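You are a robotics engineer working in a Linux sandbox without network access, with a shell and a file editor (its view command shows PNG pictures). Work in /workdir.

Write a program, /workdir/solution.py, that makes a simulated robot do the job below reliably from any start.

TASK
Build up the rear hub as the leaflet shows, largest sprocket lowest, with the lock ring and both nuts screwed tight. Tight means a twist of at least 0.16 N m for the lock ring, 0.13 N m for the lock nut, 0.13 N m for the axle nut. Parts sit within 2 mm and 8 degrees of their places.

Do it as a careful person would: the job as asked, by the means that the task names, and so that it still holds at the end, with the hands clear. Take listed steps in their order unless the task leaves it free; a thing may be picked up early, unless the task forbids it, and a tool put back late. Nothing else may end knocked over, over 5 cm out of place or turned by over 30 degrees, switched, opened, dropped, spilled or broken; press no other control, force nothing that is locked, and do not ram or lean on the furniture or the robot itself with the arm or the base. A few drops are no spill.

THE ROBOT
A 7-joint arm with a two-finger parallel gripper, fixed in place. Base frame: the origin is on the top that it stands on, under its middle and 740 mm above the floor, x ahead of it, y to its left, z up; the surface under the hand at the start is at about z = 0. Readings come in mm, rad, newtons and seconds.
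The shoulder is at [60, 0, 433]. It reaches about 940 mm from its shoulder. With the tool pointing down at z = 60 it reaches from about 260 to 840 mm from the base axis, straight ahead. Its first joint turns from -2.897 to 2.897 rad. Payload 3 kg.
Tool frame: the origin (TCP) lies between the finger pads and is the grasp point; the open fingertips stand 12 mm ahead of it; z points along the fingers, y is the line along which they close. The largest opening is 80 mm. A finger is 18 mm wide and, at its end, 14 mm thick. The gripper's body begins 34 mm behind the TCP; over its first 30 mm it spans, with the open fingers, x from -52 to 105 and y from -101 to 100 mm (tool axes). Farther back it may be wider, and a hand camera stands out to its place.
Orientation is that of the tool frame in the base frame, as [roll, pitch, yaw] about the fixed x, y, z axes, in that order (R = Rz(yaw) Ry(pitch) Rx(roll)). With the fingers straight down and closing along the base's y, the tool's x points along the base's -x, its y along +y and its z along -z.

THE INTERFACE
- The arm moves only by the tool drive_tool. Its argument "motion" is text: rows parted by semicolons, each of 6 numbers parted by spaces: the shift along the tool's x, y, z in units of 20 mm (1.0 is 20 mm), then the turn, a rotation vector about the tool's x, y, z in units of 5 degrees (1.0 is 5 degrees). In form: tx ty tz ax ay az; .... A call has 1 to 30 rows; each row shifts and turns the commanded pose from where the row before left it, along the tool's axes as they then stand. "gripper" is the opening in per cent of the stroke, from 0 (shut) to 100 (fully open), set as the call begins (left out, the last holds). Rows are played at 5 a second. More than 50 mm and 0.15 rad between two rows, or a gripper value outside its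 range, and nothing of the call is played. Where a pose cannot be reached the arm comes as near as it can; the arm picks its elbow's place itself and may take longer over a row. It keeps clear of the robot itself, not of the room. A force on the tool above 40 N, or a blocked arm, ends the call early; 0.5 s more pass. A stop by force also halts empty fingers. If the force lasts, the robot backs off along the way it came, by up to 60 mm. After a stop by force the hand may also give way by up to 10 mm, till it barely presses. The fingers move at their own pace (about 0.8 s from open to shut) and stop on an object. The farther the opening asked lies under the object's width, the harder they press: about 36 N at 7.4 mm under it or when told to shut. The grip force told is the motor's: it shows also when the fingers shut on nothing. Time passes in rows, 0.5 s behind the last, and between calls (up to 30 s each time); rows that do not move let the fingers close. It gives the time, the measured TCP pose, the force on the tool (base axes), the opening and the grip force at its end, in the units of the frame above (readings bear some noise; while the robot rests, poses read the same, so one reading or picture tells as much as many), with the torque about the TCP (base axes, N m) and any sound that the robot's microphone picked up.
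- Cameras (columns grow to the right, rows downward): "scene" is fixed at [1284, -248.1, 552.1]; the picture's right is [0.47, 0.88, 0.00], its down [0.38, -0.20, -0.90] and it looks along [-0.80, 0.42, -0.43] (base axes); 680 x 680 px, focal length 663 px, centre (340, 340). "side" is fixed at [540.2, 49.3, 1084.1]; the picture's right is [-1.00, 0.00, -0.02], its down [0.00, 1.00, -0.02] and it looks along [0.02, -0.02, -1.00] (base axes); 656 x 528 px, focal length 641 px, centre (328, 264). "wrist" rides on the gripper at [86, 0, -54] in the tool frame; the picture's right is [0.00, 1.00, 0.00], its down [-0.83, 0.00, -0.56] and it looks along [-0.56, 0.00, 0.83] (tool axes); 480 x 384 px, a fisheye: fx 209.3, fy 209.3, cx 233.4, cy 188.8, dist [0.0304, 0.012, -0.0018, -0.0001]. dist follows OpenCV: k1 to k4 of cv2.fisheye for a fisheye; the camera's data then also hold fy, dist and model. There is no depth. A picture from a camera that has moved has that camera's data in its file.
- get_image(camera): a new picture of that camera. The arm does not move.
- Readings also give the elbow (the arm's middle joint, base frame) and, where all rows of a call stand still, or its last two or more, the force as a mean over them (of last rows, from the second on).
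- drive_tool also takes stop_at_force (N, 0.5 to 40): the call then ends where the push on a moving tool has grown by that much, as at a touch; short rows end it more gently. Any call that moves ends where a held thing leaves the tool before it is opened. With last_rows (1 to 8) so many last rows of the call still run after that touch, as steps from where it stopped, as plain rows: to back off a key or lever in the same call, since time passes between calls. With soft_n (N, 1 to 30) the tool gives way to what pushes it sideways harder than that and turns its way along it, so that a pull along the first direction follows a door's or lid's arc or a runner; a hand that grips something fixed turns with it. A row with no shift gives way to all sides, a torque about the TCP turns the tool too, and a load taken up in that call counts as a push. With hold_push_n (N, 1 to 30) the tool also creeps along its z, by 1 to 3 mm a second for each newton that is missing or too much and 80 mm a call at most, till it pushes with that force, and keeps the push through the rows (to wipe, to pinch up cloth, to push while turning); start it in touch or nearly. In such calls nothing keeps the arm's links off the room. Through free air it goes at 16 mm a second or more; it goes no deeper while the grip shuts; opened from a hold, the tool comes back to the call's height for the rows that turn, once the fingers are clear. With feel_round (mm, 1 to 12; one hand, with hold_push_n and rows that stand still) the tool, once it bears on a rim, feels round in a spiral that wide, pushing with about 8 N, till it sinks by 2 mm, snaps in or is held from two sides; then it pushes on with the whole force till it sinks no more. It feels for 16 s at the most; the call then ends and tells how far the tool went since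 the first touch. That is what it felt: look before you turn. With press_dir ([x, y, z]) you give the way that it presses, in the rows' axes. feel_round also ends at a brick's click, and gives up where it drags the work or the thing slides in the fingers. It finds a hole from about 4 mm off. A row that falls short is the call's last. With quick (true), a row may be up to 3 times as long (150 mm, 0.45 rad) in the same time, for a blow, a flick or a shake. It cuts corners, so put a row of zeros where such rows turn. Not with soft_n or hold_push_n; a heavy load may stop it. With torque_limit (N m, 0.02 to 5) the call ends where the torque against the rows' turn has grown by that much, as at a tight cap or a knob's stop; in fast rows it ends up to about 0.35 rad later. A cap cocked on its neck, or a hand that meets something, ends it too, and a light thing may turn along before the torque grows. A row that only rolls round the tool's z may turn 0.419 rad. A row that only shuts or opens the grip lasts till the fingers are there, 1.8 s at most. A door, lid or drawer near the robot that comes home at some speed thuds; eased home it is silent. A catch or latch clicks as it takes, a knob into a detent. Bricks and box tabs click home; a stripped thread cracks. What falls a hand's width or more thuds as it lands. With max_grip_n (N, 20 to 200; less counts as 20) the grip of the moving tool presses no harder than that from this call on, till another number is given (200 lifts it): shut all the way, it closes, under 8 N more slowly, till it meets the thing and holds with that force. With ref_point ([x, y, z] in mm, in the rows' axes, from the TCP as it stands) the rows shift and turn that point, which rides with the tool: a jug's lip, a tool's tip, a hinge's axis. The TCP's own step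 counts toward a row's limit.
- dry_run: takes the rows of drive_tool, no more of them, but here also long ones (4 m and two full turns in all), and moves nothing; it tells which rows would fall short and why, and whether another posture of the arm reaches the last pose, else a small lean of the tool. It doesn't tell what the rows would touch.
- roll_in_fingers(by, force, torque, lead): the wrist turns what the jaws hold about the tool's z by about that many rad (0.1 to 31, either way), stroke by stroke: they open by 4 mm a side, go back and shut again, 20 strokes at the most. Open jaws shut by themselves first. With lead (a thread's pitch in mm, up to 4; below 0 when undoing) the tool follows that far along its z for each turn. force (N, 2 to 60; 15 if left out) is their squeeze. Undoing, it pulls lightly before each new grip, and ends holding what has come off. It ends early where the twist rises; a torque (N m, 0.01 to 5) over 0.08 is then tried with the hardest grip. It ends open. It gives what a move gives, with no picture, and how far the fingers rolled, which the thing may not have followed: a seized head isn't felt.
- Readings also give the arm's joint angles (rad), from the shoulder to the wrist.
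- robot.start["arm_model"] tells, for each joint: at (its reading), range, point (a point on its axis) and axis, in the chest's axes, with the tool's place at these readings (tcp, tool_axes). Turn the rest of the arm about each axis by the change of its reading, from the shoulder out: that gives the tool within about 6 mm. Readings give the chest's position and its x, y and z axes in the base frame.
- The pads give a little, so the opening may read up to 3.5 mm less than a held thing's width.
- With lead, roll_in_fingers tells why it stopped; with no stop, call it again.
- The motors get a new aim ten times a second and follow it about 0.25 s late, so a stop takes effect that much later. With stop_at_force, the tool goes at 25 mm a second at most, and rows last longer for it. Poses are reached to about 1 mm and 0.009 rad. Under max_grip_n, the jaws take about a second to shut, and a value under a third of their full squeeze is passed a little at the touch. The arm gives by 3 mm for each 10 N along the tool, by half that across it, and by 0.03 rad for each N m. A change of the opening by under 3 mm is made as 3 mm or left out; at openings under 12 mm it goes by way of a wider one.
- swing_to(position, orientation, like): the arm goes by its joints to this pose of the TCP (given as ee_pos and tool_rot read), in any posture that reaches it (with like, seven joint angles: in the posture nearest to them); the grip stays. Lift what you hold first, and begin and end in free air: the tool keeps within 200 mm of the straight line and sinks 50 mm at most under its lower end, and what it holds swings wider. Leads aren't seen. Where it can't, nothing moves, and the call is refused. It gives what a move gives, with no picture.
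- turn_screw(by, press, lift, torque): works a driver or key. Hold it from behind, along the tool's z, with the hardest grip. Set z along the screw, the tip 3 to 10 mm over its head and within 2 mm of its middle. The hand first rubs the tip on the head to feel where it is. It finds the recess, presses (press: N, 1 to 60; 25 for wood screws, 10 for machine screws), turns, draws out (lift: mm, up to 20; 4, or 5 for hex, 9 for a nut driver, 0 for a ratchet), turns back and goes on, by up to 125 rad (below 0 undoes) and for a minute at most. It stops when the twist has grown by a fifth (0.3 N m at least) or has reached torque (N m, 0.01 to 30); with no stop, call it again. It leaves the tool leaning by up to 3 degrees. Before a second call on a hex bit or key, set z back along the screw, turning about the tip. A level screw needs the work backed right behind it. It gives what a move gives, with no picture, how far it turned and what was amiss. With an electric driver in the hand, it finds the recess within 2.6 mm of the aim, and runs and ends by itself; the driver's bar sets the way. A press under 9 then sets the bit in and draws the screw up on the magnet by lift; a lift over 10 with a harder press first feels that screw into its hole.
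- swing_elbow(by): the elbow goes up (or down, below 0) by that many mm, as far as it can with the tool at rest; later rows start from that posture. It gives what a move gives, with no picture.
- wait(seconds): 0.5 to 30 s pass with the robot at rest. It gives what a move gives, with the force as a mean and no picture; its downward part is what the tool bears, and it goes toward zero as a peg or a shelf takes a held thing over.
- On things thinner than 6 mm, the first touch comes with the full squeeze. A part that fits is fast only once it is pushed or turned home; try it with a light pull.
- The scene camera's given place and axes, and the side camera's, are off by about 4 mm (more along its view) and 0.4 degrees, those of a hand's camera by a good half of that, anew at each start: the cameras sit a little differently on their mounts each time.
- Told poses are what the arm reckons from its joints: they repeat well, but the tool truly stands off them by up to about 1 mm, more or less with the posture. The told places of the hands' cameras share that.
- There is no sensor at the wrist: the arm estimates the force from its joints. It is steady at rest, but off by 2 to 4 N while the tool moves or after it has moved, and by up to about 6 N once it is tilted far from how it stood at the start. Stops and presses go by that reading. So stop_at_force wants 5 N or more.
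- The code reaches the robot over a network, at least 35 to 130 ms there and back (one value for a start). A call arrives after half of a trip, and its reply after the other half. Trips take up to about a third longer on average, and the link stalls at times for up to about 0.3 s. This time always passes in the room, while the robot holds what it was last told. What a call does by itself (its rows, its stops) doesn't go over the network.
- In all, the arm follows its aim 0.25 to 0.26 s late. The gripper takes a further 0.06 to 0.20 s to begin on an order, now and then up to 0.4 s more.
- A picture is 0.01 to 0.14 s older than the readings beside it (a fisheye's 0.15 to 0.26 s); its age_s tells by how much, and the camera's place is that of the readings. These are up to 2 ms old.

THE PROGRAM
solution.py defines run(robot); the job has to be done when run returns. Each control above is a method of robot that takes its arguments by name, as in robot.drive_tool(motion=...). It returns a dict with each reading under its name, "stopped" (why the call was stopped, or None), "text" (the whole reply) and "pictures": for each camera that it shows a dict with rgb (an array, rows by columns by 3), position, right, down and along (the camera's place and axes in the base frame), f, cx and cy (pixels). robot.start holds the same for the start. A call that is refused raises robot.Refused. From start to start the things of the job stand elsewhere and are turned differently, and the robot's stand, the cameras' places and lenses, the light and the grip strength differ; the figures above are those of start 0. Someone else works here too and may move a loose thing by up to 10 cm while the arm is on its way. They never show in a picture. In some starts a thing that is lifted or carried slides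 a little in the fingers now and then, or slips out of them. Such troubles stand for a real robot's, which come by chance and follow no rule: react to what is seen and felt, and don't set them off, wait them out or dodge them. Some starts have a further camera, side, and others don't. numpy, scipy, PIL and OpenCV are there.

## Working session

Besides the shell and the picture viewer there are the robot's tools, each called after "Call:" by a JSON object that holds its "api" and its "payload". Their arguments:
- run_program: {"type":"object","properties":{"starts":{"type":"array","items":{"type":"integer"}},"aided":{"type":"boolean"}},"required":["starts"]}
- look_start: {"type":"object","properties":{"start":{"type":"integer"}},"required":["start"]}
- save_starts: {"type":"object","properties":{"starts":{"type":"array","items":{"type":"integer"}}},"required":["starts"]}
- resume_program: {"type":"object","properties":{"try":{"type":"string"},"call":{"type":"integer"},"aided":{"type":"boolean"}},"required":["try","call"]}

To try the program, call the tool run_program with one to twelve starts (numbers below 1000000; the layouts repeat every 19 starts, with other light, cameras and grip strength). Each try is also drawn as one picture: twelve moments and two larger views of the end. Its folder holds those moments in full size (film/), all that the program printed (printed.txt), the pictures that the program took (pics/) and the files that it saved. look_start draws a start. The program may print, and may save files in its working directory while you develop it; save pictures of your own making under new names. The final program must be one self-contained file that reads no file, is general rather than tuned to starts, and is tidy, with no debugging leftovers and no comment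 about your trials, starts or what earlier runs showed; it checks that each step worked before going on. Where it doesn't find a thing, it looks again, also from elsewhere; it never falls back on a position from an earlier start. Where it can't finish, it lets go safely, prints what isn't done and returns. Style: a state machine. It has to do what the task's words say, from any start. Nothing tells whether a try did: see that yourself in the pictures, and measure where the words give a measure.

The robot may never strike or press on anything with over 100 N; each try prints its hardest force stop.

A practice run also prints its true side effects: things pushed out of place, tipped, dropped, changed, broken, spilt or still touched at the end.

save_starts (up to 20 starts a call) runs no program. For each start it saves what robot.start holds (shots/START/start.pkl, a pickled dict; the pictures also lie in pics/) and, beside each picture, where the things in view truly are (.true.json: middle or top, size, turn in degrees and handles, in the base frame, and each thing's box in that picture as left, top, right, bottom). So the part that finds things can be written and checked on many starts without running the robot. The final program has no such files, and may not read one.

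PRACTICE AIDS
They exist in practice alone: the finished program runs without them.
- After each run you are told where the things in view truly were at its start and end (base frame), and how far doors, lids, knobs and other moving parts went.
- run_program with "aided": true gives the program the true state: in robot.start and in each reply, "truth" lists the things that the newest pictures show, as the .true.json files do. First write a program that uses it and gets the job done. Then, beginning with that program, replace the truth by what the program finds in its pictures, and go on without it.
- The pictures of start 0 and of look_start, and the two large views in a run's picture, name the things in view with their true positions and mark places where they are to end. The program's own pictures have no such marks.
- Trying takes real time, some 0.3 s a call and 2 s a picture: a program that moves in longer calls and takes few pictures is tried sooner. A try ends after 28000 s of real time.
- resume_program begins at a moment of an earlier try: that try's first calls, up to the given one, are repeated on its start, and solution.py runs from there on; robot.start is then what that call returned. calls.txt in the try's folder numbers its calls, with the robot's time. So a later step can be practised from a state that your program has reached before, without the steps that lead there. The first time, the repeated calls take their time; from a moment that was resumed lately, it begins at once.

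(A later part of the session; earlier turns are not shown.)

```bash
cd /workdir; ls; ls src dev | head -120; wc -l src/*.py; cat dev/build.sh
```

```text
dev
pics
runs
shots
solution.py
src
start0
v
dev:
base.py
build.sh
cam.py
d.py
e1.py
e2.py
e3.py
e4.py
e5.py
e6.py
ed.py
ins.py
kin.py
lg.sh
lg2.sh
log.py
mock.py
mockfit.py
mont.py
mv.py
rec.py
s1.sh
src_ctx3
t1.py
t10.py
t11.py
t12.py
t13.py
t14.py
t15.py
t16.py
t17.py
t18.py
t19.py
t2.py
t20.py
t21.py
t22.py
t23.py
t24.py
t25.py
t26.py
t27.py
t28.py
t29.py
t3.py
t30.py
t31.py
t32.py
t33.py
t34.py
t35.py
t36.py
t4.py
t5.py
t6.py
t7.py
t8.py
t9.py
x.py
x1.py
x2.py
x3.py
x4.py
x5.py

src:
10_math.py
20_camera.py
22_fit.py
25_parts.py
27_find.py
30_arm.py
40_motion.py
50_grips.py
60_job.py
   91 src/10_math.py
   88 src/20_camera.py
  217 src/22_fit.py
  111 src/25_parts.py
   99 src/27_find.py
  237 src/30_arm.py
  187 src/40_motion.py
   76 src/50_grips.py
  741 src/60_job.py
 1847 total
#!/bin/bash
cd /workdir
python - "$@" <<'P'
import glob,re,sys
s=''.join(open(f).read() for f in sorted(glob.glob('src/*.py')))
states=sorted(set(re.findall(r'(?:return|:|else|state =) self\.(\w+)(?=[,}\s]|$)',s[s.index('class Job'):]))&set(re.findall(r'def (\w+)\(self\):',s[s.index('class Job'):])))
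s+='\nSTATES_TO_LOG=%r\n'%states+open('dev/log.py').read()+''.join(open(f).read() for f in sys.argv[1:])
open('solution.py','w').write(s); print(states)
P
```

```bash
cd /workdir; cat src/10_math.py src/20_camera.py src/22_fit.py
```

```text
import functools
import itertools

import cv2
import numpy as np
from scipy import ndimage, optimize
from scipy.spatial.transform import Rotation

EX, EY, EZ = np.eye(3)
RNG = np.random.default_rng(1)


class Trouble(Exception):
    """A step did not work; the state machine decides what follows."""


# ---------------------------------------------------------------- geometry

def unit(v):
    v = np.asarray(v, float)
    return v / np.maximum(np.linalg.norm(v, axis=-1, keepdims=True), 1e-12)


def turn(axis, degrees):
    return Rotation.from_rotvec(unit(axis) * np.radians(degrees)).as_matrix()


def rotvec(R):
    return Rotation.from_matrix(R).as_rotvec()


def rotmat(v):
    return Rotation.from_rotvec(v).as_matrix()


DOWN = np.diag([-1.0, 1.0, -1.0])


def heading(degrees):
    a = np.radians(degrees)
    return np.stack([np.cos(a), np.sin(a), 0 * a], -1)


def angle_between(a, b):
    return float(np.degrees(np.arccos(np.clip(unit(a) @ unit(b), -1, 1))))


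def axes(z, x=None):
    """A rotation with the given z axis and its x axis as near to x as can be."""
    z = unit(z)
    if x is None:
        x = EX if abs(z[0]) < 0.9 else EY
    x = unit(x - z * (z @ x))
    return np.column_stack([x, np.cross(z, x), z])


def pose(p=(0, 0, 0), R=None):
    T = np.eye(4)
    T[:3, 3] = p
    if R is not None:
        T[:3, :3] = R
    return T


def inverse(T):
    return pose(-T[:3, :3].T @ T[:3, 3], T[:3, :3].T)


def apply(T, points):
    return np.asarray(points, float) @ T[:3, :3].T + T[:3, 3]


def shifted(T, by):
    return pose(T[:3, 3] + by, T[:3, :3])


def between(A, B, share):
    """The pose that lies this share of the way from A to B."""
    spin = rotvec(A[:3, :3].T @ B[:3, :3])
    return pose(A[:3, 3] + share * (B[:3, 3] - A[:3, 3]), A[:3, :3] @ rotmat(spin * share))


def gap(A, B):
    """Distance (mm) and angle (rad) between two poses."""
    return (float(np.linalg.norm(A[:3, 3] - B[:3, 3])),
            float(np.linalg.norm(rotvec(A[:3, :3].T @ B[:3, :3]))))


def circle(radius, z=0.0, count=36):
    return heading(np.arange(count) * 360.0 / count) * radius + EZ * z



# ---------------------------------------------------------------- pictures

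OPPONENTS = np.array([[0.33, 0.5, -0.25], [0.33, 0, 0.5], [0.33, -0.5, -0.25]], np.float32)


def camera_pose(data):
    u, _, vt = np.linalg.svd(np.column_stack([data['right'], data['down'], data['along']]))
    return pose(data['position'], u @ vt)


class Picture:
    """A camera picture with its lens and its pose in the base frame."""

    def __init__(self, data, T=None):
        self.rgb = np.asarray(data['rgb'], np.uint8)
        self.T = camera_pose(data) if T is None else T
        self.f = np.array([data['f'], data.get('fy') or data['f']], float)
        self.centre = np.array([data['cx'], data['cy']], float)
        self.dist = list(data['dist']) if data.get('model') == 'fisheye' else None
        self.tool = None

    @property
    def eye(self):
        return self.T[:3, 3]

    def _bend(self, angle):
        return angle * np.polyval(self.dist[::-1] + [1], angle ** 2)

    def project(self, points):
        X = (np.asarray(points, float) - self.eye) @ self.T[:3, :3]
        if self.dist is None:
            return X[..., :2] / np.maximum(X[..., 2:], 1e-3) * self.f + self.centre
        r = np.linalg.norm(X[..., :2], axis=-1, keepdims=True) + 1e-9
        return X[..., :2] / r * self._bend(np.minimum(np.arctan2(r, X[..., 2:]), 1.6)) * self.f + self.centre

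    def rays(self, pixels):
        xy = (np.asarray(pixels, float) - self.centre) / self.f
        r = np.linalg.norm(xy, axis=-1, keepdims=True) + 1e-9
        if self.dist is None:
            angle = np.arctan(r)
        else:
            table = np.linspace(0, 1.6, 400)
            angle = np.interp(r, self._bend(table), table)
        return np.concatenate([xy / r * np.sin(angle), np.cos(angle)], -1) @ self.T[:3, :3].T

    def at_height(self, pixels, z):
        rays = self.rays(pixels)
        return self.eye + rays * (z - self.eye[2]) / np.minimum(rays[..., 2:], -1e-3)

    def holds(self, pixels, border=4):
        """Whether the pixels lie within the picture and, for a fisheye, within its circle."""
        inside = ((pixels > border) & (pixels < np.array(self.rgb.shape[1::-1]) - border)).all(-1)
        if self.dist is None:
            return inside
        return inside & (np.linalg.norm((pixels - self.centre) / self.f, axis=-1) < 1.12)

    def sample(self, image, pixels):
        maps = np.asarray(pixels, np.float32)
        return cv2.remap(image, maps[..., 0], maps[..., 1], cv2.INTER_CUBIC, borderMode=cv2.BORDER_REPLICATE)

    def gradients(self):
        """Colour gradients along the columns and rows, in units of the picture's grain."""
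        image = cv2.GaussianBlur(self.rgb.astype(np.float32), (0, 0), 0.7) @ OPPONENTS
        both = [cv2.Scharr(image, -1, 1, 0), cv2.Scharr(image, -1, 0, 1)]
        lit = self.rgb.max(2) > 12
        grain = np.percentile(np.hypot(*both)[lit], 35, axis=0) if lit.any() else np.ones(3)
        return [g / np.maximum(grain, 0.35 * grain[0] + 1e-3).astype(np.float32) for g in both]

    def edges_across(self, pixels, normals, reach):
        """Offsets and strengths (0 to 1) of the clearest edges along each normal."""
        keep = 3 + reach // 3
        if not len(pixels):
            return np.zeros((0, keep)), np.zeros((0, keep))
        steps = np.arange(-reach - 0.5, reach + 0.6, 0.5)
        line = pixels[:, None] + normals[:, None] * steps[:, None]
        gx, gy = (self.sample(g, line) for g in self.gradients)
        nx, ny = normals[:, 0, None, None], normals[:, 1, None, None]
        across, along = ((gx * nx + gy * ny) ** 2).sum(2), ((gy * nx - gx * ny) ** 2).sum(2)
        size = np.sqrt(across)
        before, middle, after = size[:, :-2], size[:, 1:-1], size[:, 2:]
        peak = (middle > before) & (middle >= after)
        offsets = steps[1:-1] + 0.25 * (before - after) / np.minimum(before - 2 * middle + after, -1e-6) * peak
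        strength = (across / (across + 4 * along + 14))[:, 1:-1] * peak
        best = np.argsort(-strength, 1)[:, :keep]
        return np.take_along_axis(offsets, best, 1), np.take_along_axis(strength, best, 1)


# ---------------------------------------------------------------- shapes and their edges in pictures

class Solid:
    """A box (three half sizes) or a tube (radius, half height and bore)."""

    def __init__(self, T, half, bore=0.0):
        self.T, self.half, self.bore = T, np.array(half, float), bore
        self.back = inverse(T)

    def placed(self, T):
        return Solid(T @ self.T, self.half, self.bore)

    def distance(self, points):
        local = np.abs(points @ self.back[:3, :3].T.astype(points.dtype) + self.back[:3, 3].astype(points.dtype))
        if len(self.half) == 2:
            local = np.column_stack([np.hypot(local[:, 0], local[:, 1]), local[:, 2]])
        out = local - self.half.astype(points.dtype)
        outside = np.maximum(out, 0)
        return np.sqrt(np.einsum('ij,ij->i', outside, outside)) + np.minimum(out.max(1), 0)

    def hides(self, points, eye, margin=0.0):
        """Whether the solid, grown by the margin, lies between each point and the eye."""
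        a = apply(self.back, points)
        d = apply(self.back, eye) - a + 1e-9
        half = self.half + margin
        slabs = slice(2, 3) if len(half) == 2 else slice(0, 3)
        size = half[-1] if len(half) == 2 else half
        t = np.stack([(-size - a[:, slabs]) / d[:, slabs], (size - a[:, slabs]) / d[:, slabs]])
        low, high = np.maximum(t.min(0).max(1), 0), np.minimum(t.max(0).min(1), 1)
        if len(half) == 3:
            return low < high
        a, d = a[:, :2], d[:, :2]
        nearest = np.clip(-(a * d).sum(1) / (d * d).sum(1), low, high)
        radius = [np.linalg.norm(a + d * s[:, None], axis=1) for s in (nearest, low, high)]
        return (low < high) & (radius[0] < half[0]) & (np.maximum(radius[1], radius[2]) > self.bore - margin)


def tube(radius, low, high, bore=0.0):
    return Solid(pose((0, 0, (low + high) / 2)), (radius, (high - low) / 2), bore)


def box(low, high):
    return Solid(pose(np.add(low, high) / 2), np.subtract(high, low) / 2)


def hidden(points, eye, solids, margin=0.0):
    out = np.zeros(len(points), bool)
    for solid in solids:
        out |= solid.hides(points, eye, margin)
    return out


class Shape:
    """The sharp edges and round walls of a thing, and the solids that fill it."""
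    SPACING = 0.7

    def __init__(self, *solids):
        self.solids = list(solids)
        self.sharp = np.zeros((0, 4, 3))
        self.walls = []

    def _add(self, points, along, face, other_face):
        self.sharp = np.concatenate([self.sharp, np.stack(np.broadcast_arrays(points, along, face, other_face), 1)])

    def lathe(self, *profile):
        """A turned surface: (radius, height) points, with the material to the left of the way."""
        profile = np.array(profile, float)
        normals = unit(np.diff(profile, axis=0) @ [[0, -1], [1, 0]])
        for (r, z), before, after in zip(profile[1:], normals, normals[1:]):
            out = circle(1, 0, int(2 * np.pi * r / self.SPACING))
            self._add(out * r + EZ * z, np.cross(EZ, out), out * before[0] + EZ * before[1], out * after[0] + EZ * after[1])
        self.walls += [(a, b, n) for a, b, n in zip(profile, profile[1:], normals) if n[0] > 0.5]
        return self

    def prism(self, outline, low, high, corners=False):
        """Upright walls on an outline, which runs anticlockwise round the material."""
        start = np.c_[np.asarray(outline, float)[:, :2], np.zeros(len(outline))]
        step = np.roll(start, -1, 0) - start
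        length = np.linalg.norm(step, axis=1)
        ends = np.cumsum(length)
        s = np.arange(self.SPACING / 2, ends[-1], self.SPACING)
        i = np.searchsorted(ends, s)
        along = unit(step)
        out = np.cross(along, EZ)
        points = start[i] + along[i] * (s - ends[i] + length[i])[:, None]
        self._add(points + EZ * high, along[i], out[i], EZ)
        self._add(points + EZ * low, along[i], out[i], -EZ)
        if corners:
            heights = np.arange(low + self.SPACING, high, self.SPACING)[:, None] * EZ
            for corner, face, other_face in zip(start, out, np.roll(out, 1, 0)):
                self._add(corner + heights, EZ, face, other_face)
        return self

    def holes(self, count, ring, radius, low, high, first=0.0):
        for centre in circle(ring, 0, count) @ turn(EZ, first).T:
            self.prism(centre + circle(radius, 0, 24)[::-1], low, high)
        return self

    def edges(self, eye):
        """Points and directions of the edges that face the eye, and which of them are outlines."""
        points, along = self.sharp[:, 0], self.sharp[:, 1]
        facing = (np.einsum('nfk,nk->nf', self.sharp[:, 2:], eye - points) > 0).sum(1)
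        parts = [(points[facing > 0], along[facing > 0], facing[facing > 0] == 1)]
        far, bearing = np.hypot(*eye[:2]) + 1e-9, np.degrees(np.arctan2(eye[1], eye[0]))
        for a, b, n in self.walls:
            cosine = (n[0] * a[0] - n[1] * (eye[2] - a[1])) / (n[0] * far)
            share = np.arange(self.SPACING, np.linalg.norm(b - a), self.SPACING)[:, None] / np.linalg.norm(b - a)
            for side in (-1, 1) if abs(cosine) < 1 else ():
                out = heading(bearing + side * np.degrees(np.arccos(cosine)))
                p, q = out * a[0] + EZ * a[1], out * b[0] + EZ * b[1]
                parts.append((p + share * (q - p), np.tile(unit(q - p), (len(share), 1)), np.ones(len(share), bool)))
        points, along, outline = (np.concatenate(column) for column in zip(*parts))
        seen = ~hidden(points, eye, self.solids, -0.4)
        return points[seen], along[seen], outline[seen]


def hand_solids(opening):
    """What the wrist camera sees of the hand, in the tool frame."""
    solids = [box((-24, -104, -80), (24, 104, -33))]
    for side in (-1, 1):
        for x, y0, y1, z0, z1 in ((9.5, 0, 15, -6, 12.5), (11, 3, 21, -14, -4), (11, 8, 28, -34, -12)):
            y = sorted((side * (opening / 2 + y0), side * (opening / 2 + y1)))
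            solids.append(box((-x, y[0], z0), (x, y[1], z1)))
    return solids


class Sight:
    """A shape in a picture; place(x) is its pose for the parameters x."""

    def __init__(self, picture, shape, place, blockers=()):
        self.picture, self.shape, self.place = picture, shape, place
        self.blockers = list(blockers)
        if picture.tool is not None:
            self.blockers += [solid.placed(picture.tool) for solid in hand_solids(picture.opening)]

    def samples(self, x, most):
        """Visible edge points (shape frame), their pixels and the edges' normals there."""
        T, picture = self.place(x), self.picture
        points, along, outline = self.shape.edges(apply(np.linalg.inv(T), picture.eye))
        world = apply(T, points)
        pixels = picture.project(world)
        along = picture.project(apply(T, points + along * Shape.SPACING)) - pixels
        length = np.linalg.norm(along, axis=1) * picture.holds(pixels)
        pitch = max(1.5, length.sum() / most)
        keep = np.flatnonzero(np.diff(np.cumsum(length) // pitch, prepend=0) > 0)
        keep = keep[~hidden(world[keep], picture.eye, self.blockers, 0.8)]
        return points[keep], pixels[keep], unit(along[keep]) @ [[0, 1], [-1, 0]], outline[keep]

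    def measure(self, x, spread, reach, most):
        """How each edge point moves with the parameters, and the edges found across it."""
        points, pixels, normals, outline = self.samples(x, most)
        moves = [self.picture.project(apply(self.place(x + 0.01 * step), points)) - pixels for step in np.diag(spread)]
        slope = np.einsum('pnk,nk->np', moves, normals) / 0.01
        offsets, strength = self.picture.edges_across(pixels, normals, reach)
        return slope, offsets, strength, np.where(outline, 1.0, 0.6)


class Fit:
    """The parameters at which the sights' edges lie best on the pictures' edges.

    x are the parameters, error their uncertainty, score the share of the edges that was found and
    support the number of edge points that was found."""

    def __init__(self, sights, spread, x=None, search=1500, rounds=3, most=700):
        self.sights, self.spread, self.most = sights, np.array(spread, float), most
        self.prior = np.zeros(len(spread)) if x is None else np.array(x, float)
        self.x = self.prior.copy()
        self.score, self.support, self.error = 0.0, 0.0, self.spread
        if search:
            self._search(search)
        for width in (1.3, 0.9, 0.7, 0.7)[-rounds - 1:]:
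            found = self._measure(4)
            if len(found[0]) < 8:
                return
            self.x = self.x + self._climb(found, np.zeros(len(spread)), [width] * 4) * self.spread
        slope, offsets, strength, weight = self._measure(3)
        near = (strength * np.exp(-0.5 * (offsets / 0.7) ** 2)).max(1) * weight
        self.support, self.score = near.sum(), near.sum() / max(weight.sum(), 8)
        self.error = self.spread * np.sqrt(np.diag(np.linalg.inv(self._normal_matrix(slope, near))))

    def _measure(self, reach):
        found = [sight.measure(self.x, self.spread, reach, self.most) for sight in self.sights]
        return [np.concatenate(column) for column in zip(*found)]

    def _normal_matrix(self, slope, weight):
        return slope.T @ (slope * weight[:, None]) + np.eye(len(self.x))

    def _climb(self, found, step, widths):
        slope, offsets, strength, weight = found
        rows = np.arange(len(slope))
        for width in widths:
            near = strength * np.exp(-0.5 * ((offsets - (slope @ step)[:, None]) / width) ** 2)
            best = near.argmax(1)
            w = near[rows, best] * weight
            pull = slope.T @ (w * offsets[rows, best]) - (self.x - self.prior) / self.spread
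            step = np.linalg.solve(self._normal_matrix(slope, w), pull)
        return step

    def _search(self, count):
        slope = self._measure(2)[0]
        if len(slope) < 8:
            return
        swing = np.percentile(np.linalg.norm(slope, axis=1), 80)
        found = self._measure(int(np.clip(2.5 * swing + 2, 4, 24)))
        slope, offsets, strength, weight = (column[::1 + len(slope) // 300] for column in found)

        def merit(steps, width):
            misses = (offsets - (steps @ slope.T)[..., None]).astype(np.float32) / width
            return (strength * np.maximum(1 - misses * misses / 4, 0)).max(2) @ weight / weight.sum() - 0.004 * (steps ** 2).sum(1)

        steps = RNG.normal(0, 1, (count, len(self.x))) * RNG.uniform(0, 1, (count, 1)) ** 0.3
        width = float(np.clip(swing / 4, 0.9, 1.8))
        steps = steps[np.argsort(-merit(steps, width))[:12]]
        steps = np.array([self._climb(found, step, np.linspace(width, 0.8, 6)) for step in steps])
        self.x = self.x + steps[np.argmax(merit(steps, 0.7))] * self.spread
```

```bash
cd /workdir; cat src/25_parts.py src/27_find.py
```

```text
# ---------------------------------------------------------------- the kit

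BOARD_TOP, RIM, COLLAR, TIP = 8.8, 160.4, 168.5, 210.2
SPLINE, THREAD_PITCH, TABLE_EDGE = 40.0, 1.0, -230
STANDING = turn(EX, 90) @ turn(EZ, 5)


def rectangle(x, y):
    return [(-x, -y), (x, -y), (x, y), (-x, y)]


def repeated(count, angles, radii):
    """An outline made of the same few polar points, count times round."""
    around = (np.arange(count)[:, None] * 360.0 / count + angles).ravel()
    return heading(around) * np.tile(radii, count)[:, None]


def ring_shape(bore, *outside):
    """A turned ring: its bore and the (radius, height) points of its outside, from the bottom up."""
    low, high = outside[0][1], outside[-1][1]
    solids = [tube(min(a[0], b[0]), a[1], b[1], bore) for a, b in zip(outside, outside[1:]) if b[1] > a[1]]
    middle = (bore, (low + high) / 2)
    return Shape(*solids).lathe(middle, (bore, low), *outside, (bore, high), middle)


def nut_shape(height):
    shape = Shape(tube(8.5, -height / 2, height / 2, 5.2))
    return shape.prism(circle(9.85, 0, 6), -height / 2, height / 2, True).prism(circle(5.3)[::-1], -height / 2, height / 2)


def sprocket_shape(teeth):
    pitch = 6.35 / np.sin(np.pi / teeth)
    phase = np.array([-0.4, -0.3, -0.2, -0.12, -0.04, 0.04, 0.12, 0.2, 0.3, 0.4, 0.5])
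    rise = np.interp(np.abs(phase), [0.04, 0.12, 0.2, 0.3, 0.4, 0.5], [2.0, 0.9, -0.9, -2.8, -3.7, -3.9])
    shape = Shape().prism(repeated(teeth, phase * 360 / teeth, pitch + rise), -0.9, 0.9)
    shape.prism(repeated(9, [9, 9, 20, 31, 31, 40], [16.4, 17.6, 17.6, 17.6, 16.4, 16.4])[::-1], -0.9, 0.9)
    if teeth > 18:
        shape.holes(9, pitch - 13.9, 4.8, -0.9, 0.9, 20)
    elif teeth == 18:
        shape.holes(9, 25.1, 2.7, -0.9, 0.9, 20)
    return shape, pitch + 1.6


def hub_shape():
    shape = Shape(box((-55, -42, 9), (55, 42, 36)), box((-25.5, -15, 36), (25.5, 15, 52)), tube(13, 52, 120),
                  tube(28.5, 68.5, 71), tube(28.5, 119, 121), tube(22, 121, 126.5), tube(16.2, 126, RIM, 15.1),
                  tube(15.1, 126, 152), tube(8.4, 152, COLLAR), tube(4.7, COLLAR, TIP))
    shape.prism(rectangle(54.6, 41.5), 9.5, 35.7, True).prism(rectangle(25.5, 15), 37, 52, True)
    shape.lathe((0, 70.4), (28.4, 70.4), (28.4, 70.6), (0, 70.6)).holes(18, 25, 1.1, 70.9, 71)
    shape.lathe((0, 120.3), (28.4, 120.3), (28.4, 120.5), (0, 120.5)).holes(18, 25, 1.1, 120.7, 120.8)
    shape.lathe((16.1, RIM - 1), (16.1, RIM), (15.1, RIM), (15.1, 155)).lathe((17.1, 130), (17.1, 158))
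    shape.lathe((8.4, 153), (8.4, COLLAR), (0, COLLAR)).lathe((4.6, COLLAR + 1), (4.6, TIP - 2))
    return shape.lathe((4.0, TIP - 1), (4.0, TIP - 0.3), (0, TIP - 0.3))


class Part:
    """One part of the kit: its seat is the height of its origin on the finished hub."""

    def __init__(self, name, kind, shape, radius, seat, home=None, below=0.9, above=None, **facts):
        self.name, self.kind, self.shape, self.radius, self.seat, self.home = name, kind, shape, radius, seat, home
        self.below, self.above = below, below if above is None else above
        self.solids = shape.solids or [tube(radius, -self.below, self.above, 16.4)]
        self.teeth, self.look, self.twist, self.reach, self.soft = map(facts.get, ('teeth', 'look', 'twist', 'reach', 'soft'))
        self.pose, self.phase, self.tight, self.skip = None, 0.0, False, False


def kit():
    """The parts in the leaflet's order; home is the pose of a part's holder on the board."""
    guard = Shape().prism(circle(62, 0, 120), -1, 1).prism(circle(17.6, 0, 60)[::-1], -1, 1).holes(12, 44, 5.4, -1, 1)
    parts = [Part('spoke guard', 'plate', guard, 62, 128.0, pose((-175, 95, 71), STANDING), 1.0)]
    slots = ((28, -205, 45), (24, -140, -2), (21, -225, -42), (18, -130, -78), (16, -225, -110), (14, -130, -145), (12, -215, -160))
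    for i, (teeth, x, y) in enumerate(slots):
        shape, radius = sprocket_shape(teeth)
        parts.append(Part('%d tooth sprocket' % teeth, 'plate' if radius > 39 else 'cog', shape, radius, 129.9 + 4.95 * i,
                          pose((x, y, 9 + radius), STANDING), teeth=teeth))
        if i < 6:
            parts.append(Part('spacer %d' % (i + 1), 'spacer', ring_shape(17.7, (20.4, -1.5), (20.4, 1.5)), 20.5,
                              132.4 + 4.95 * i, pose((110 + 75 * (i % 3), 78 - 75 * (i // 3), 26.5)), 1.5))
    lock_ring = ring_shape(11.6, (14.7, -8.5), (14.7, -3.1), (19.8, -3.1), (19.8, 3.1))
    seal = ring_shape(5.3, (13.9, -2.4), (13.9, 2.4), (9.9, 5.3))
    return parts + [
        Part('lock ring', 'ring', lock_ring, 19.8, 164.2, None, 8.5, 3.1, look='gold', twist=0.16, reach=1.5),
        Part('dust seal', 'ring', seal, 13.9, 170.9, None, 2.4, 5.3, look='black', reach=0.5, soft=True),
        Part('axle sleeve', 'ring', ring_shape(5.5, (8.35, -5.5), (8.35, 5.5)), 8.35, 182.0, None, 5.5, look='grey', reach=2.5),
        Part('lock nut', 'nut', nut_shape(8), 8.5, 191.4, None, 4.0, look='grey', twist=0.13, reach=2.0),
        Part('washer', 'ring', ring_shape(5.4, (10.9, -1), (10.9, 1)), 10.9, 196.5, pose((185, -140, 19.5)), 1.0, look='grey', reach=3.0),
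        Part('axle nut', 'nut', nut_shape(8), 8.5, 201.5, None, 4.0, look='grey', twist=0.13, reach=2.0)]


def ground(points):
    """The height of the board or the table under points of the board's frame."""
    return BOARD_TOP * (np.abs(points[..., :2] - (0, -30)) < (300, 150)).all(-1)


def furniture(parts):
    """The solids that stand fast with the board, in its frame."""
    solids = [box((-300, -180, 0), (300, 120, BOARD_TOP)), box((-2000, 560, -500), (2000, 760, 1500)),
              box((-230, -15, -170), (230, 115, 170)).placed(pose((240, 240, 135), turn(EX, -28)))]
    for part in parts:
        if part.home is not None:
            foot = pose(part.home[:3, 3] * (1, 1, 0))
            if part.kind == 'spacer':
                solids += [box((-8, -19, 0), (8, 19, 25)).placed(foot), tube(17, 20, 27).placed(foot)]
            elif part.kind == 'ring':
                solids.append(tube(7, 0, 18.5).placed(foot))
            else:
                half = max(25, 0.55 * part.radius)
                solids += [box((-half, y, 0), (half, y + 5.5, 25)).placed(foot) for y in (-7, 1.5)]
    return solids


# ---------------------------------------------------------------- finding things

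def nudge(x):
    """A small change of pose: shifts in mm, then turns in degrees, about x, y and z."""
    return pose(x[:3], rotmat(np.radians(x[3:6])))


def tints(rgb):
    """How much redder than green, and how much greener than blue, each pixel is (-1 to 1)."""
    r, g, b = np.moveaxis(np.asarray(rgb, np.float32) + 6, -1, 0)
    return (r - g) / (r + g), (g - b) / (g + b)


def top_view(picture, points):
    """The picture's colours at a grid of points, and where it shows them."""
    pixels = picture.project(points)
    shown = picture.holds(pixels) & ((points - picture.eye) @ picture.T[:3, 2] > 0)
    return picture.sample(picture.rgb, np.where(shown[..., None], pixels, 0)), shown


def disc_filter(image, radius, hole=0.0):
    span = np.arange(-int(radius) - 1, int(radius) + 2)
    r = np.hypot(*np.meshgrid(span, span))
    kernel = np.clip(radius - r + 0.5, 0, 1) * (np.clip(r - hole + 0.5, 0, 1) if hole else 1)
    return cv2.filter2D(image.astype(np.float32), -1, (kernel / kernel.sum()).astype(np.float32))


def find_board(picture, parts):
    """(score, pose) of the board, from the six red spacers and the hub's blue block."""
    cell = 3.0
    grid = np.stack(np.meshgrid(np.arange(-500, 1100, cell), np.arange(-1000, 1000, cell), [27.0]), -1)[:, :, 0]
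    rgb, shown = top_view(picture, grid)
    rg, gb = tints(rgb)
    red = np.clip(rg - gb, -0.1, 0.35) * shown
    ring = disc_filter(red, 22 / cell, 16 / cell) - np.maximum(disc_filter(red, 11 / cell), disc_filter(red, 36 / cell, 29 / cell))
    ring = ndimage.maximum_filter(np.clip(ring / 0.15, 0, 1), 3)
    blue = disc_filter(np.clip((-rg - 2 * gb) / 0.15, 0, 1) * (gb < 0.02) * shown, 45 / cell)
    spots = np.array([part.home[:3, 3] for part in parts if part.kind == 'spacer'])
    rows, columns = np.nonzero(blue > 0.1)
    best = (0.0, None)
    for yaw in np.arange(0, 360, 1.5) if len(rows) else ():
        steps = np.round(spots @ turn(EZ, yaw).T / cell).astype(int)
        score = 3 * blue[rows, columns] + sum(ring[(rows + dy) % len(ring), (columns + dx) % ring.shape[1]] for dx, dy, _ in steps)
        i = score.argmax()
        if score[i] > best[0]:
            best = (score[i], pose(grid[rows[i], columns[i]] * (1, 1, 0), turn(EZ, yaw)))
    return best


def spot_maps(picture, grid, radii):
    """For each look, how much the picture shows such a thing at each point of a millimetre grid."""
    rgb, shown = top_view(picture, grid)
    rgb = cv2.GaussianBlur(rgb, (0, 0), 0.8)
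    around = cv2.medianBlur(rgb, 61)
    redder, greener = np.subtract(tints(rgb), tints(around))
    lighter = np.log((rgb.sum(2) + 20.0) / (around.sum(2) + 20.0))
    greyer = np.hypot(*tints(around)) - np.hypot(*tints(rgb))
    evidence = {
        'gold': np.maximum((greener - 0.04) / 0.12, (lighter - 0.2) / 0.25),
        'red': (redder - greener - 0.05) / 0.15,
        'black': -lighter / 0.7 - 0.15 + np.clip(greyer / 0.25, -0.5, 0.4),
        'grey': np.maximum(lighter / 0.6, -lighter / 1.5) + greyer / 0.12 - 0.15}
    maps = {}
    for look, radius in radii.items():
        image = np.clip(evidence[look], 0, 1)
        maps[look] = disc_filter(image, radius, 0.55 * radius) - 1.5 * disc_filter(image, 1.25 * radius + 9, 1.25 * radius + 3)
    return maps, np.clip(unit(picture.eye - grid)[..., 2] - 0.6, 0, 1) * shown


def find_spots(pictures, blockers, board, radii):
    """(score, look, point) of the small things that the pictures show on the bench, the clearest first."""
    flat = np.stack(np.meshgrid(np.arange(-440.0, 480), np.arange(TABLE_EDGE, 220.0), [0.0]), -1)[:, :, 0]
    grid = apply(board, flat + EZ * (ndimage.uniform_filter(ground(flat), 21) + 7)[..., None])
    views = [spot_maps(picture, grid, radii) for picture in pictures]
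    spots = []
    for look, radius in radii.items():
        best = np.max([maps[look] * (weight > 0) for maps, weight in views], 0)
        peaks = (best == ndimage.maximum_filter(best, int(1.5 * radius))) & (best > 0.2)
        points = grid[peaks]
        scores = np.array([ndimage.maximum_filter(maps[look], 7)[peaks] for maps, _ in views])
        weights = np.array([weight[peaks] * ~hidden(points, picture.eye, solids, 1.0)
                            for (_, weight), picture, solids in zip(views, pictures, blockers)])
        means = (scores * weights).sum(0) / (weights.sum(0) + 0.03)
        spots += [(score, look, point) for score, point in zip(means, points) if score > 0.15]
    return sorted(spots, key=lambda spot: -spot[0])


def side_shade(pictures, T):
    """How light a nut's flats look beside the ground round it."""
    shades = []
    for picture in pictures:
        side = apply(T, circle(8.4, 0, 48))
        facing = np.argsort(((side - T[:3, 3]) * (side - picture.eye)).sum(1))[:16]
        flats, around = (np.median(picture.sample(picture.rgb, picture.project(points)[None]).mean(2))
                         for points in (side[facing], T[:3, 3] + circle(22, -3, 48)))
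        shades.append(flats / max(around, 1))
    return float(np.mean(shades))
```

```bash
cd /workdir; cat src/30_arm.py src/50_grips.py
```

```text
# ---------------------------------------------------------------- the arm's model

LINKS = [(0, 0, 0), (0, 0, -1), (0, 316, 1), (82.5, 0, 1), (-82.5, 384, -1), (0, 0, 1), (88, 0, 1)]
JOINT_SIGN = np.array([1, 1, 1, -1, 1, -1, 1.0])
JOINT_ZERO = np.array([0, 0, 0, 0, 0, np.pi, np.pi / 4])
FLANGE_TO_TOOL = pose((0, 0, 207), turn(EZ, 135))
LINK_BALLS = {
    2: [(0, 0, -200, 62), (0, 0, -130, 62), (0, 0, -60, 62), (82, 60, 0, 60), (82, 20, 0, 60)],
    3: [(0, 0, 20, 60), (0, 0, 60, 60), (-82, 95, 0, 60), (-82, 55, 0, 60)],
    4: [(0, 35, 0, 55), (0, 60, 0, 55), (0, 84, 0, 54), (0, 0, -230, 58), (0, 35, -190, 54),
        (0, 70, -145, 42), (0, 85, -105, 40), (0, 92, -60, 42)],
    5: [(0, 0, 9, 55), (45, 10, 0, 52), (88, 38, 0, 50), (88, 0, 0, 50), (88, -22, 0, 50)],
}


def hand_balls(opening):
    """Balls (x, y, z, radius) in the tool frame that fill the hand at this opening."""
    balls = [(0, y, -55, 21) for y in np.linspace(-80, 80, 15)]
    balls += [(0, y, -82, 29) for y in np.linspace(-72, 72, 9)]
    balls += [(x, y, -39, 5) for x in (-15, 0, 15) for y in np.linspace(-95, 95, 23)]
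    balls += [(x, y, z, 8) for x in (-44, -32) for y in (-10, 0, 10) for z in (-55, -65, -75)]
    balls += [(92, 0, -64, 25), (66, 0, -78, 11), (48, 0, -85, 11), (0, 0, -130, 47), (0, 65, -115, 22)]
    balls += [(x, y, -135, 25) for x in (-15, 15) for y in (-45, -68)]
    finger = [(x, y, z, 2) for x in (-7, -3.5, 0, 3.5, 7) for y in (2, 7, 12) for z in (10, 5.5, 1, -3)]
    finger += [(x, y, z, 5) for x in (-5, 5) for y, z in ((10, -7), (15, -14), (20, -21), (20, -29))]
    balls += [(x, side * (y + opening / 2), z, r) for side in (-1, 1) for x, y, z, r in finger]
    return np.array(balls, float)


class Kinematics:
    """Forward and inverse kinematics for batches of postures."""

    def __init__(self, start):
        self.shoulder = np.array(start['arm_model']['point'][0], float) + start['chest position']
        self.low, self.high = np.array(start['arm_model']['range'], float).T

    def frames(self, Q):
        Q = np.atleast_2d(Q) * JOINT_SIGN + JOINT_ZERO
        T, out = pose(self.shoulder), []
        for (a, d, twist), q in zip(LINKS, Q.T):
            c, s, flat = np.cos(q), np.sin(q), float(twist == 0)
            A = np.zeros((len(Q), 4, 4))
            A[:, 0, 0], A[:, 0, 1], A[:, 0, 3] = c, -s, a
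            A[:, 1, 0], A[:, 1, 1], A[:, 1, 2], A[:, 1, 3] = s * flat, c * flat, -twist, -d * twist
            A[:, 2, 0], A[:, 2, 1], A[:, 2, 2], A[:, 2, 3] = s * twist, c * twist, flat, d * flat
            A[:, 3, 3] = 1
            T = T @ A
            out.append(T)
        return np.stack(out + [T @ FLANGE_TO_TOOL], 1)

    def tool(self, q):
        return self.frames(q)[0, -1]

    def in_range(self, T):
        """A quick test that the wrist is not too far from the shoulder."""
        return np.linalg.norm(T[:3, 3] - 207 * T[:3, 2] - self.shoulder) < 790

    def _error_and_jacobian(self, Q, T):
        F = self.frames(Q)
        tip = F[:, 7]
        spin = rotvec(T[..., :3, :3] @ tip[:, :3, :3].transpose(0, 2, 1))
        error = np.hstack([(T[..., :3, 3] - tip[:, :3, 3]) / 400, spin])
        z = F[:, :7, :3, 2] * JOINT_SIGN[:, None]
        arm = (tip[:, None, :3, 3] - F[:, :7, :3, 3]) / 400
        return error, np.concatenate([np.cross(z, arm), z], 2).transpose(0, 2, 1)

    def solve(self, Q, T, rounds, damping=1e-5):
        """Least joint motion from Q to the tool pose T, and which postures got there."""
        for _ in range(rounds):
            error, J = self._error_and_jacobian(Q, T)
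            JT = J.transpose(0, 2, 1)
            step = (JT @ np.linalg.solve(J @ JT + damping * np.eye(6), error[..., None]))[..., 0]
            step *= np.minimum(1, 0.5 / np.maximum(np.abs(step).max(1, keepdims=True), 1e-9))
            Q = np.clip(Q + step, self.low, self.high)
        return Q, np.abs(self._error_and_jacobian(Q, T)[0]).max(1) < 3e-3

    def postures(self, T, near=None, count=48):
        """Many elbow-up postures that reach T."""
        to = T[:3, 3] - 207 * T[:3, 2] - self.shoulder
        Q = RNG.uniform([-1, -0.5, -1.4, 1.3, -2.4, 0, self.low[6]], [1, 1, 1.4, 2.8, 2.4, 1.8, self.high[6]], (count, 7))
        Q[:, 0] = np.clip(np.arctan2(to[1], to[0]) + 0.5 * Q[:, 0] - 0.6 * Q[:, 2], self.low[0], self.high[0])
        if near is not None:
            Q[:6] = near + RNG.normal(0, 0.2, (6, 7)) * (np.arange(6) > 0)[:, None]
        Q, ok = self.solve(Q, T, 22, 2e-3)
        return Q[ok & (np.abs(Q[:, 2]) < 1.9)]

    def follow(self, Q, poses):
        """The postures that the arm takes up along straight lines through the poses."""
        path, ok = [Q], np.ones(len(Q), bool)
        for A, B in zip(poses, poses[1:]):
            far, angle = gap(A, B)
            count = int(max(far / 25, angle / 0.15)) + 1
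            for i in range(count):
                Q, there = self.solve(Q, between(A, B, (i + 1) / count), 2)
                ok &= there & (np.abs(Q - path[-1]).max(1) < 0.45)
                path.append(Q)
        return np.stack(path, 1), ok

    def slack(self, Q):
        """The least distance (rad) of any joint from its limits."""
        return np.minimum(Q - self.low, self.high - Q).min(-1)

    def dexterity(self, Q):
        """The Jacobian's least singular value: small where the arm is stretched out."""
        return np.linalg.svd(self._error_and_jacobian(Q, np.eye(4))[1], compute_uv=False)[:, -1]


class Room:
    """What the robot may not touch: named lists of solids in the base frame."""

    def __init__(self, kin):
        self.kin = kin
        self.things = {
            'table': [box((-3000, -3000, -1000), (3000, 3000, 0))],
            'stand': [box((-203, -142, -2), (153, 222, 102))],
            'column': [tube(80, 100, 500).placed(pose(kin.shoulder * (1, 1, 0)))],
        }

    def solids(self, skip=()):
        return [solid for name, solids in self.things.items() if name not in skip for solid in solids]

    def distance(self, points, skip=()):
        """Signed distance of each point from the nearest solid; beyond 120 mm it is not exact."""
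        flat = points.reshape(-1, 3).astype(np.float32)
        best = np.full(len(flat), 1e3, np.float32)
        low, high = flat.min(0), flat.max(0)
        for solid in self.solids(skip):
            centre = solid.T[:3, 3]
            if np.linalg.norm(centre - np.clip(centre, low, high)) < np.linalg.norm(solid.half) + 120:
                np.minimum(best, solid.distance(flat), out=best)
        return best.reshape(points.shape[:-1])

    def hand_clearance(self, T, balls, skip=()):
        """Clearance of balls that ride on the tool, for each of the tool poses T."""
        T = np.asarray(T).reshape(-1, 4, 4)
        points = balls[:, :3] @ T[:, :3, :3].transpose(0, 2, 1) + T[:, None, :3, 3]
        return (self.distance(points, skip) - balls[:, 3]).min(1)

    def escape(self, T, balls):
        """The nearest pose in the open from which a straight line leads to T."""
        here = self.hand_clearance(T, balls)[0]
        best, best_merit = T, min(here, 26)
        ways = [EZ, -T[:3, 2], EZ - T[:3, 2]] + [heading(a) + 0.6 * EZ for a in range(0, 360, 45)]
        steps = np.arange(6, 130, 8)
        for way in unit(ways) if here < 24 else ():
            clear = self.hand_clearance([shifted(T, way * step) for step in steps], balls)
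            merit = np.where(np.cumprod(clear > min(here - 0.5, 8)), np.minimum(clear, 28) - 0.04 * steps, -np.inf)
            if merit.max() > best_merit:
                best, best_merit = shifted(T, way * steps[merit.argmax()]), merit.max()
        return best

    def arm_clearance(self, Q):
        """Clearance of the arm's links from the room, and of the hand's camera from the forearm."""
        F = self.kin.frames(Q)
        best = np.full(len(F), 1e3)
        for link, balls in LINK_BALLS.items():
            balls = np.array(balls, float)
            points = balls[:, :3] @ F[:, link, :3, :3].transpose(0, 2, 1) + F[:, link, None, :3, 3]
            skip = ('column',) if link < 4 else ()
            best = np.minimum(best, (self.distance(points, skip) - balls[:, 3]).min(1))
            if link == 4:
                for x, y in ((92, 0), (0, 80), (0, -80)):
                    corner = F[:, 7, :3, :] @ (x, y, -70, 1)
                    apart = np.linalg.norm(points - corner[:, None], axis=2) - balls[:, 3] - 25
                    best = np.minimum(best, apart.min(1) + 10)
        return best

    def best_posture(self, poses, near=None, count=48):
        """(merit, postures along the way) of the best start for straight moves through the poses."""
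        Q = self.kin.postures(poses[0], near, count)
        if not len(Q):
            return -np.inf, None
        paths, ok = self.kin.follow(Q, poses)
        paths = paths[ok]
        if not len(paths):
            return -np.inf, None
        flat = paths.reshape(-1, 7)
        clear = self.arm_clearance(flat).reshape(paths.shape[:2]).min(1)
        slack = self.kin.slack(paths).min(1)
        nimble = self.kin.dexterity(flat).reshape(paths.shape[:2]).min(1)
        merit = np.minimum(clear, 35) / 35 + np.minimum(slack, 0.35) / 0.35 + np.minimum(nimble, 0.2) / 0.2
        merit -= 0.1 * np.abs(paths[:, 0, 2])
        if near is not None:
            merit -= 0.06 * np.abs(paths[:, 0] - near).sum(1)
        merit[(clear < 8) | (slack < 0.05) | (nimble < 0.04)] = -np.inf
        best = int(np.argmax(merit))
        return merit[best], paths[best]

    def _leg_is_free(self, a, b, balls, margins):
        count = int(np.abs(b - a).max() / 0.05) + 2
        Q = np.linspace(a, b, count)
        clear = np.minimum(self.arm_clearance(Q), self.hand_clearance(self.kin.frames(Q)[:, 7], balls))
        need = np.minimum(25, np.minimum(*[m + 60 * np.abs(Q - q).max(1) for q, m in margins]))
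        return bool((clear > need).all())

    def _levelled(self, way):
        """The same way in short legs, with the tool's x axis kept level."""
        out = [way[0]]
        for a, b in zip(way, way[1:]):
            for q in np.linspace(a, b, int(np.abs(b - a).max() / 0.8) + 2)[1:]:
                T = self.kin.tool(q)
                x = unit(T[:3, 0] * (1, 1, 0))
                R = rotmat(np.cross(T[:3, 0], x)) @ T[:3, :3]
                out.append(self.kin.solve(q[None], pose(T[:3, 3], R), 8, 1e-3)[0][0])
        return out[:-1] + [way[-1]]

    def _stays_level(self, way):
        Q = np.concatenate([np.linspace(a, b, 5) for a, b in zip(way, way[1:])])
        slope = np.abs(self.kin.frames(Q)[:, 7, 2, 0])
        return slope.max() < max(0.15, slope[0], slope[-1]) + 0.05

    def route(self, a, b, balls, level=False):
        """Postures from a to b between which straight joint moves are free."""
        margins = [(q, min(self.arm_clearance(q)[0], self.hand_clearance(self.kin.tool(q), balls)[0]) - 3) for q in (a, b)]

        def raised(q, by):
            return self.kin.solve(q[None], shifted(self.kin.tool(q), by * EZ), 8, 1e-2)[0][0]

        def detours():
            yield []
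            for by in (80, 160, 260):
                up_a, up_middle, up_b = (raised(q, by) for q in (a, (a + b) / 2, b))
                yield from ([up_middle], [up_a], [up_b], [up_a, up_b], [up_a, raised(up_middle, by / 2), up_b])
            for _ in range(120):
                yield [np.clip(raised(q, RNG.uniform(40, 250)) + RNG.normal(0, 0.3, 7), self.kin.low + 0.05, self.kin.high - 0.05)
                       for q in (a, b)]

        for via in detours():
            way = [a] + via + [b]
            if level and not self._stays_level(way):
                way = self._levelled(way)
                if not self._stays_level(way):
                    continue
            if all(self._leg_is_free(p, q, balls, margins) for p, q in zip(way, way[1:])):
                return way[1:]
        raise Trouble('no free way for the arm')


# ---------------------------------------------------------------- grips, as poses of the tool in a part's frame

def face_grip(part, around, flip):
    """The pads pinch a plate's two faces near its rim."""
    out, depth = heading(around), min(18.0, part.radius - 30)
    return pose(out * (part.radius - depth + 12), np.column_stack([np.cross(out, flip * EZ), flip * EZ, -out]))


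def rim_grip(around, lean, reach):
    """The pads close across a diameter; the hand leans from the axis towards `around`, camera uppermost,
    and the fingertips reach this far under the part's origin."""
    out, s, c = heading(around), np.sin(np.radians(lean)), np.cos(np.radians(lean))
    R = axes(-c * EZ - s * out, s * EZ - c * out)
    slant = max(abs(s), 1e-6)
    wide, long = min(18, reach / slant), min(17, reach / c)
    x = (wide + (reach - long * c) / slant) / 2 - 9
    z = 12 - (long + (reach - wide * slant) / c) / 2
    return pose(-R @ (x * np.sign(s), 0, z), R)


def bearing(v):
    return float(np.degrees(np.arctan2(v[1], v[0])))


def load_balls(part, held):
    """Balls in the tool frame that fill a held part."""
    size = max(part.below, part.above) + 3
    points = np.vstack([circle(r, 0, int(r) + 4) for r in np.arange(part.radius - 2, 4, -14)])
    return np.c_[apply(held, points), np.full(len(points), size)]


def upright_grips(part):
    """The fingers point down a small part's axis, on a nut's flats."""
    return [pose((0, 0, 12 - part.reach), turn(EZ, yaw) @ DOWN) for yaw in range(0, 360, 60 if part.kind == 'nut' else 15)]


def slanted_grips(part):
    """Grips across a small part as it lies, with the hand leaning this way and that."""
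    R = part.pose[:3, :3]
    arounds = np.arange(0, 360, 10 if part.kind == 'nut' else 20)
    if abs(R[2, 2]) < 0.995:
        level = bearing(R[2, :2]) + np.array([90, 270])
        arounds = np.r_[level, arounds[np.abs(heading(arounds) @ R[2]) < 0.15]]
    grips = []
    for y, lean, aside in itertools.product(heading(arounds), range(-48, 49, 8), (0, -4, 4)):
        z = turn(y, lean) @ unit(np.cross(y, np.cross(y, R[2])))
        frame = np.column_stack([np.cross(y, z), y, z])
        grips.append(pose(frame @ (aside, 0, -12), frame))
    return grips


def off_flats(part, grip):
    """How far a nut is gripped from across its flats (0) towards across its corners (1)."""
    return abs(bearing(grip[:3, 1]) % 60 - 30) / 30 if part.kind == 'nut' else 0.0


def pad_overlap(part, grip):
    """How many millimetres of a small part's side lie between the pads."""
    half = min(part.below, part.above)
    x, _, z = apply(inverse(grip), np.linspace(-half, half, 21)[:, None] * EZ).T
    return 2 * half * np.mean((np.abs(x) < 7.5) & (z < 11) & (z > -4))


def standing_poses(part, grip, balls):
    """(cost, tool pose, part pose)s that set a gripped part on its base, over the origin of a flat top."""
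    out = []
    flips = [np.eye(3)] + [turn(grip[:3, 1], 180)] * (part.below == part.above)
    for flip, tip in itertools.product(flips, (0, -10, 10, -20, 20, -30, 30)):
        P = pose(R=turn(grip[:3, 1], tip) @ flip)
        hand = (apply(P @ grip, balls[:, :3])[:, 2] - balls[:, 3]).min()
        low = apply(P, part.shape.sharp[::3, 0])[:, 2].min()
        height = max(0.3 - low, 1.0 - hand)
        out.append(((height + low) / 3 + abs(tip) / 25, shifted(P @ grip, height * EZ)))
    return min(out, key=lambda option: option[0])
```

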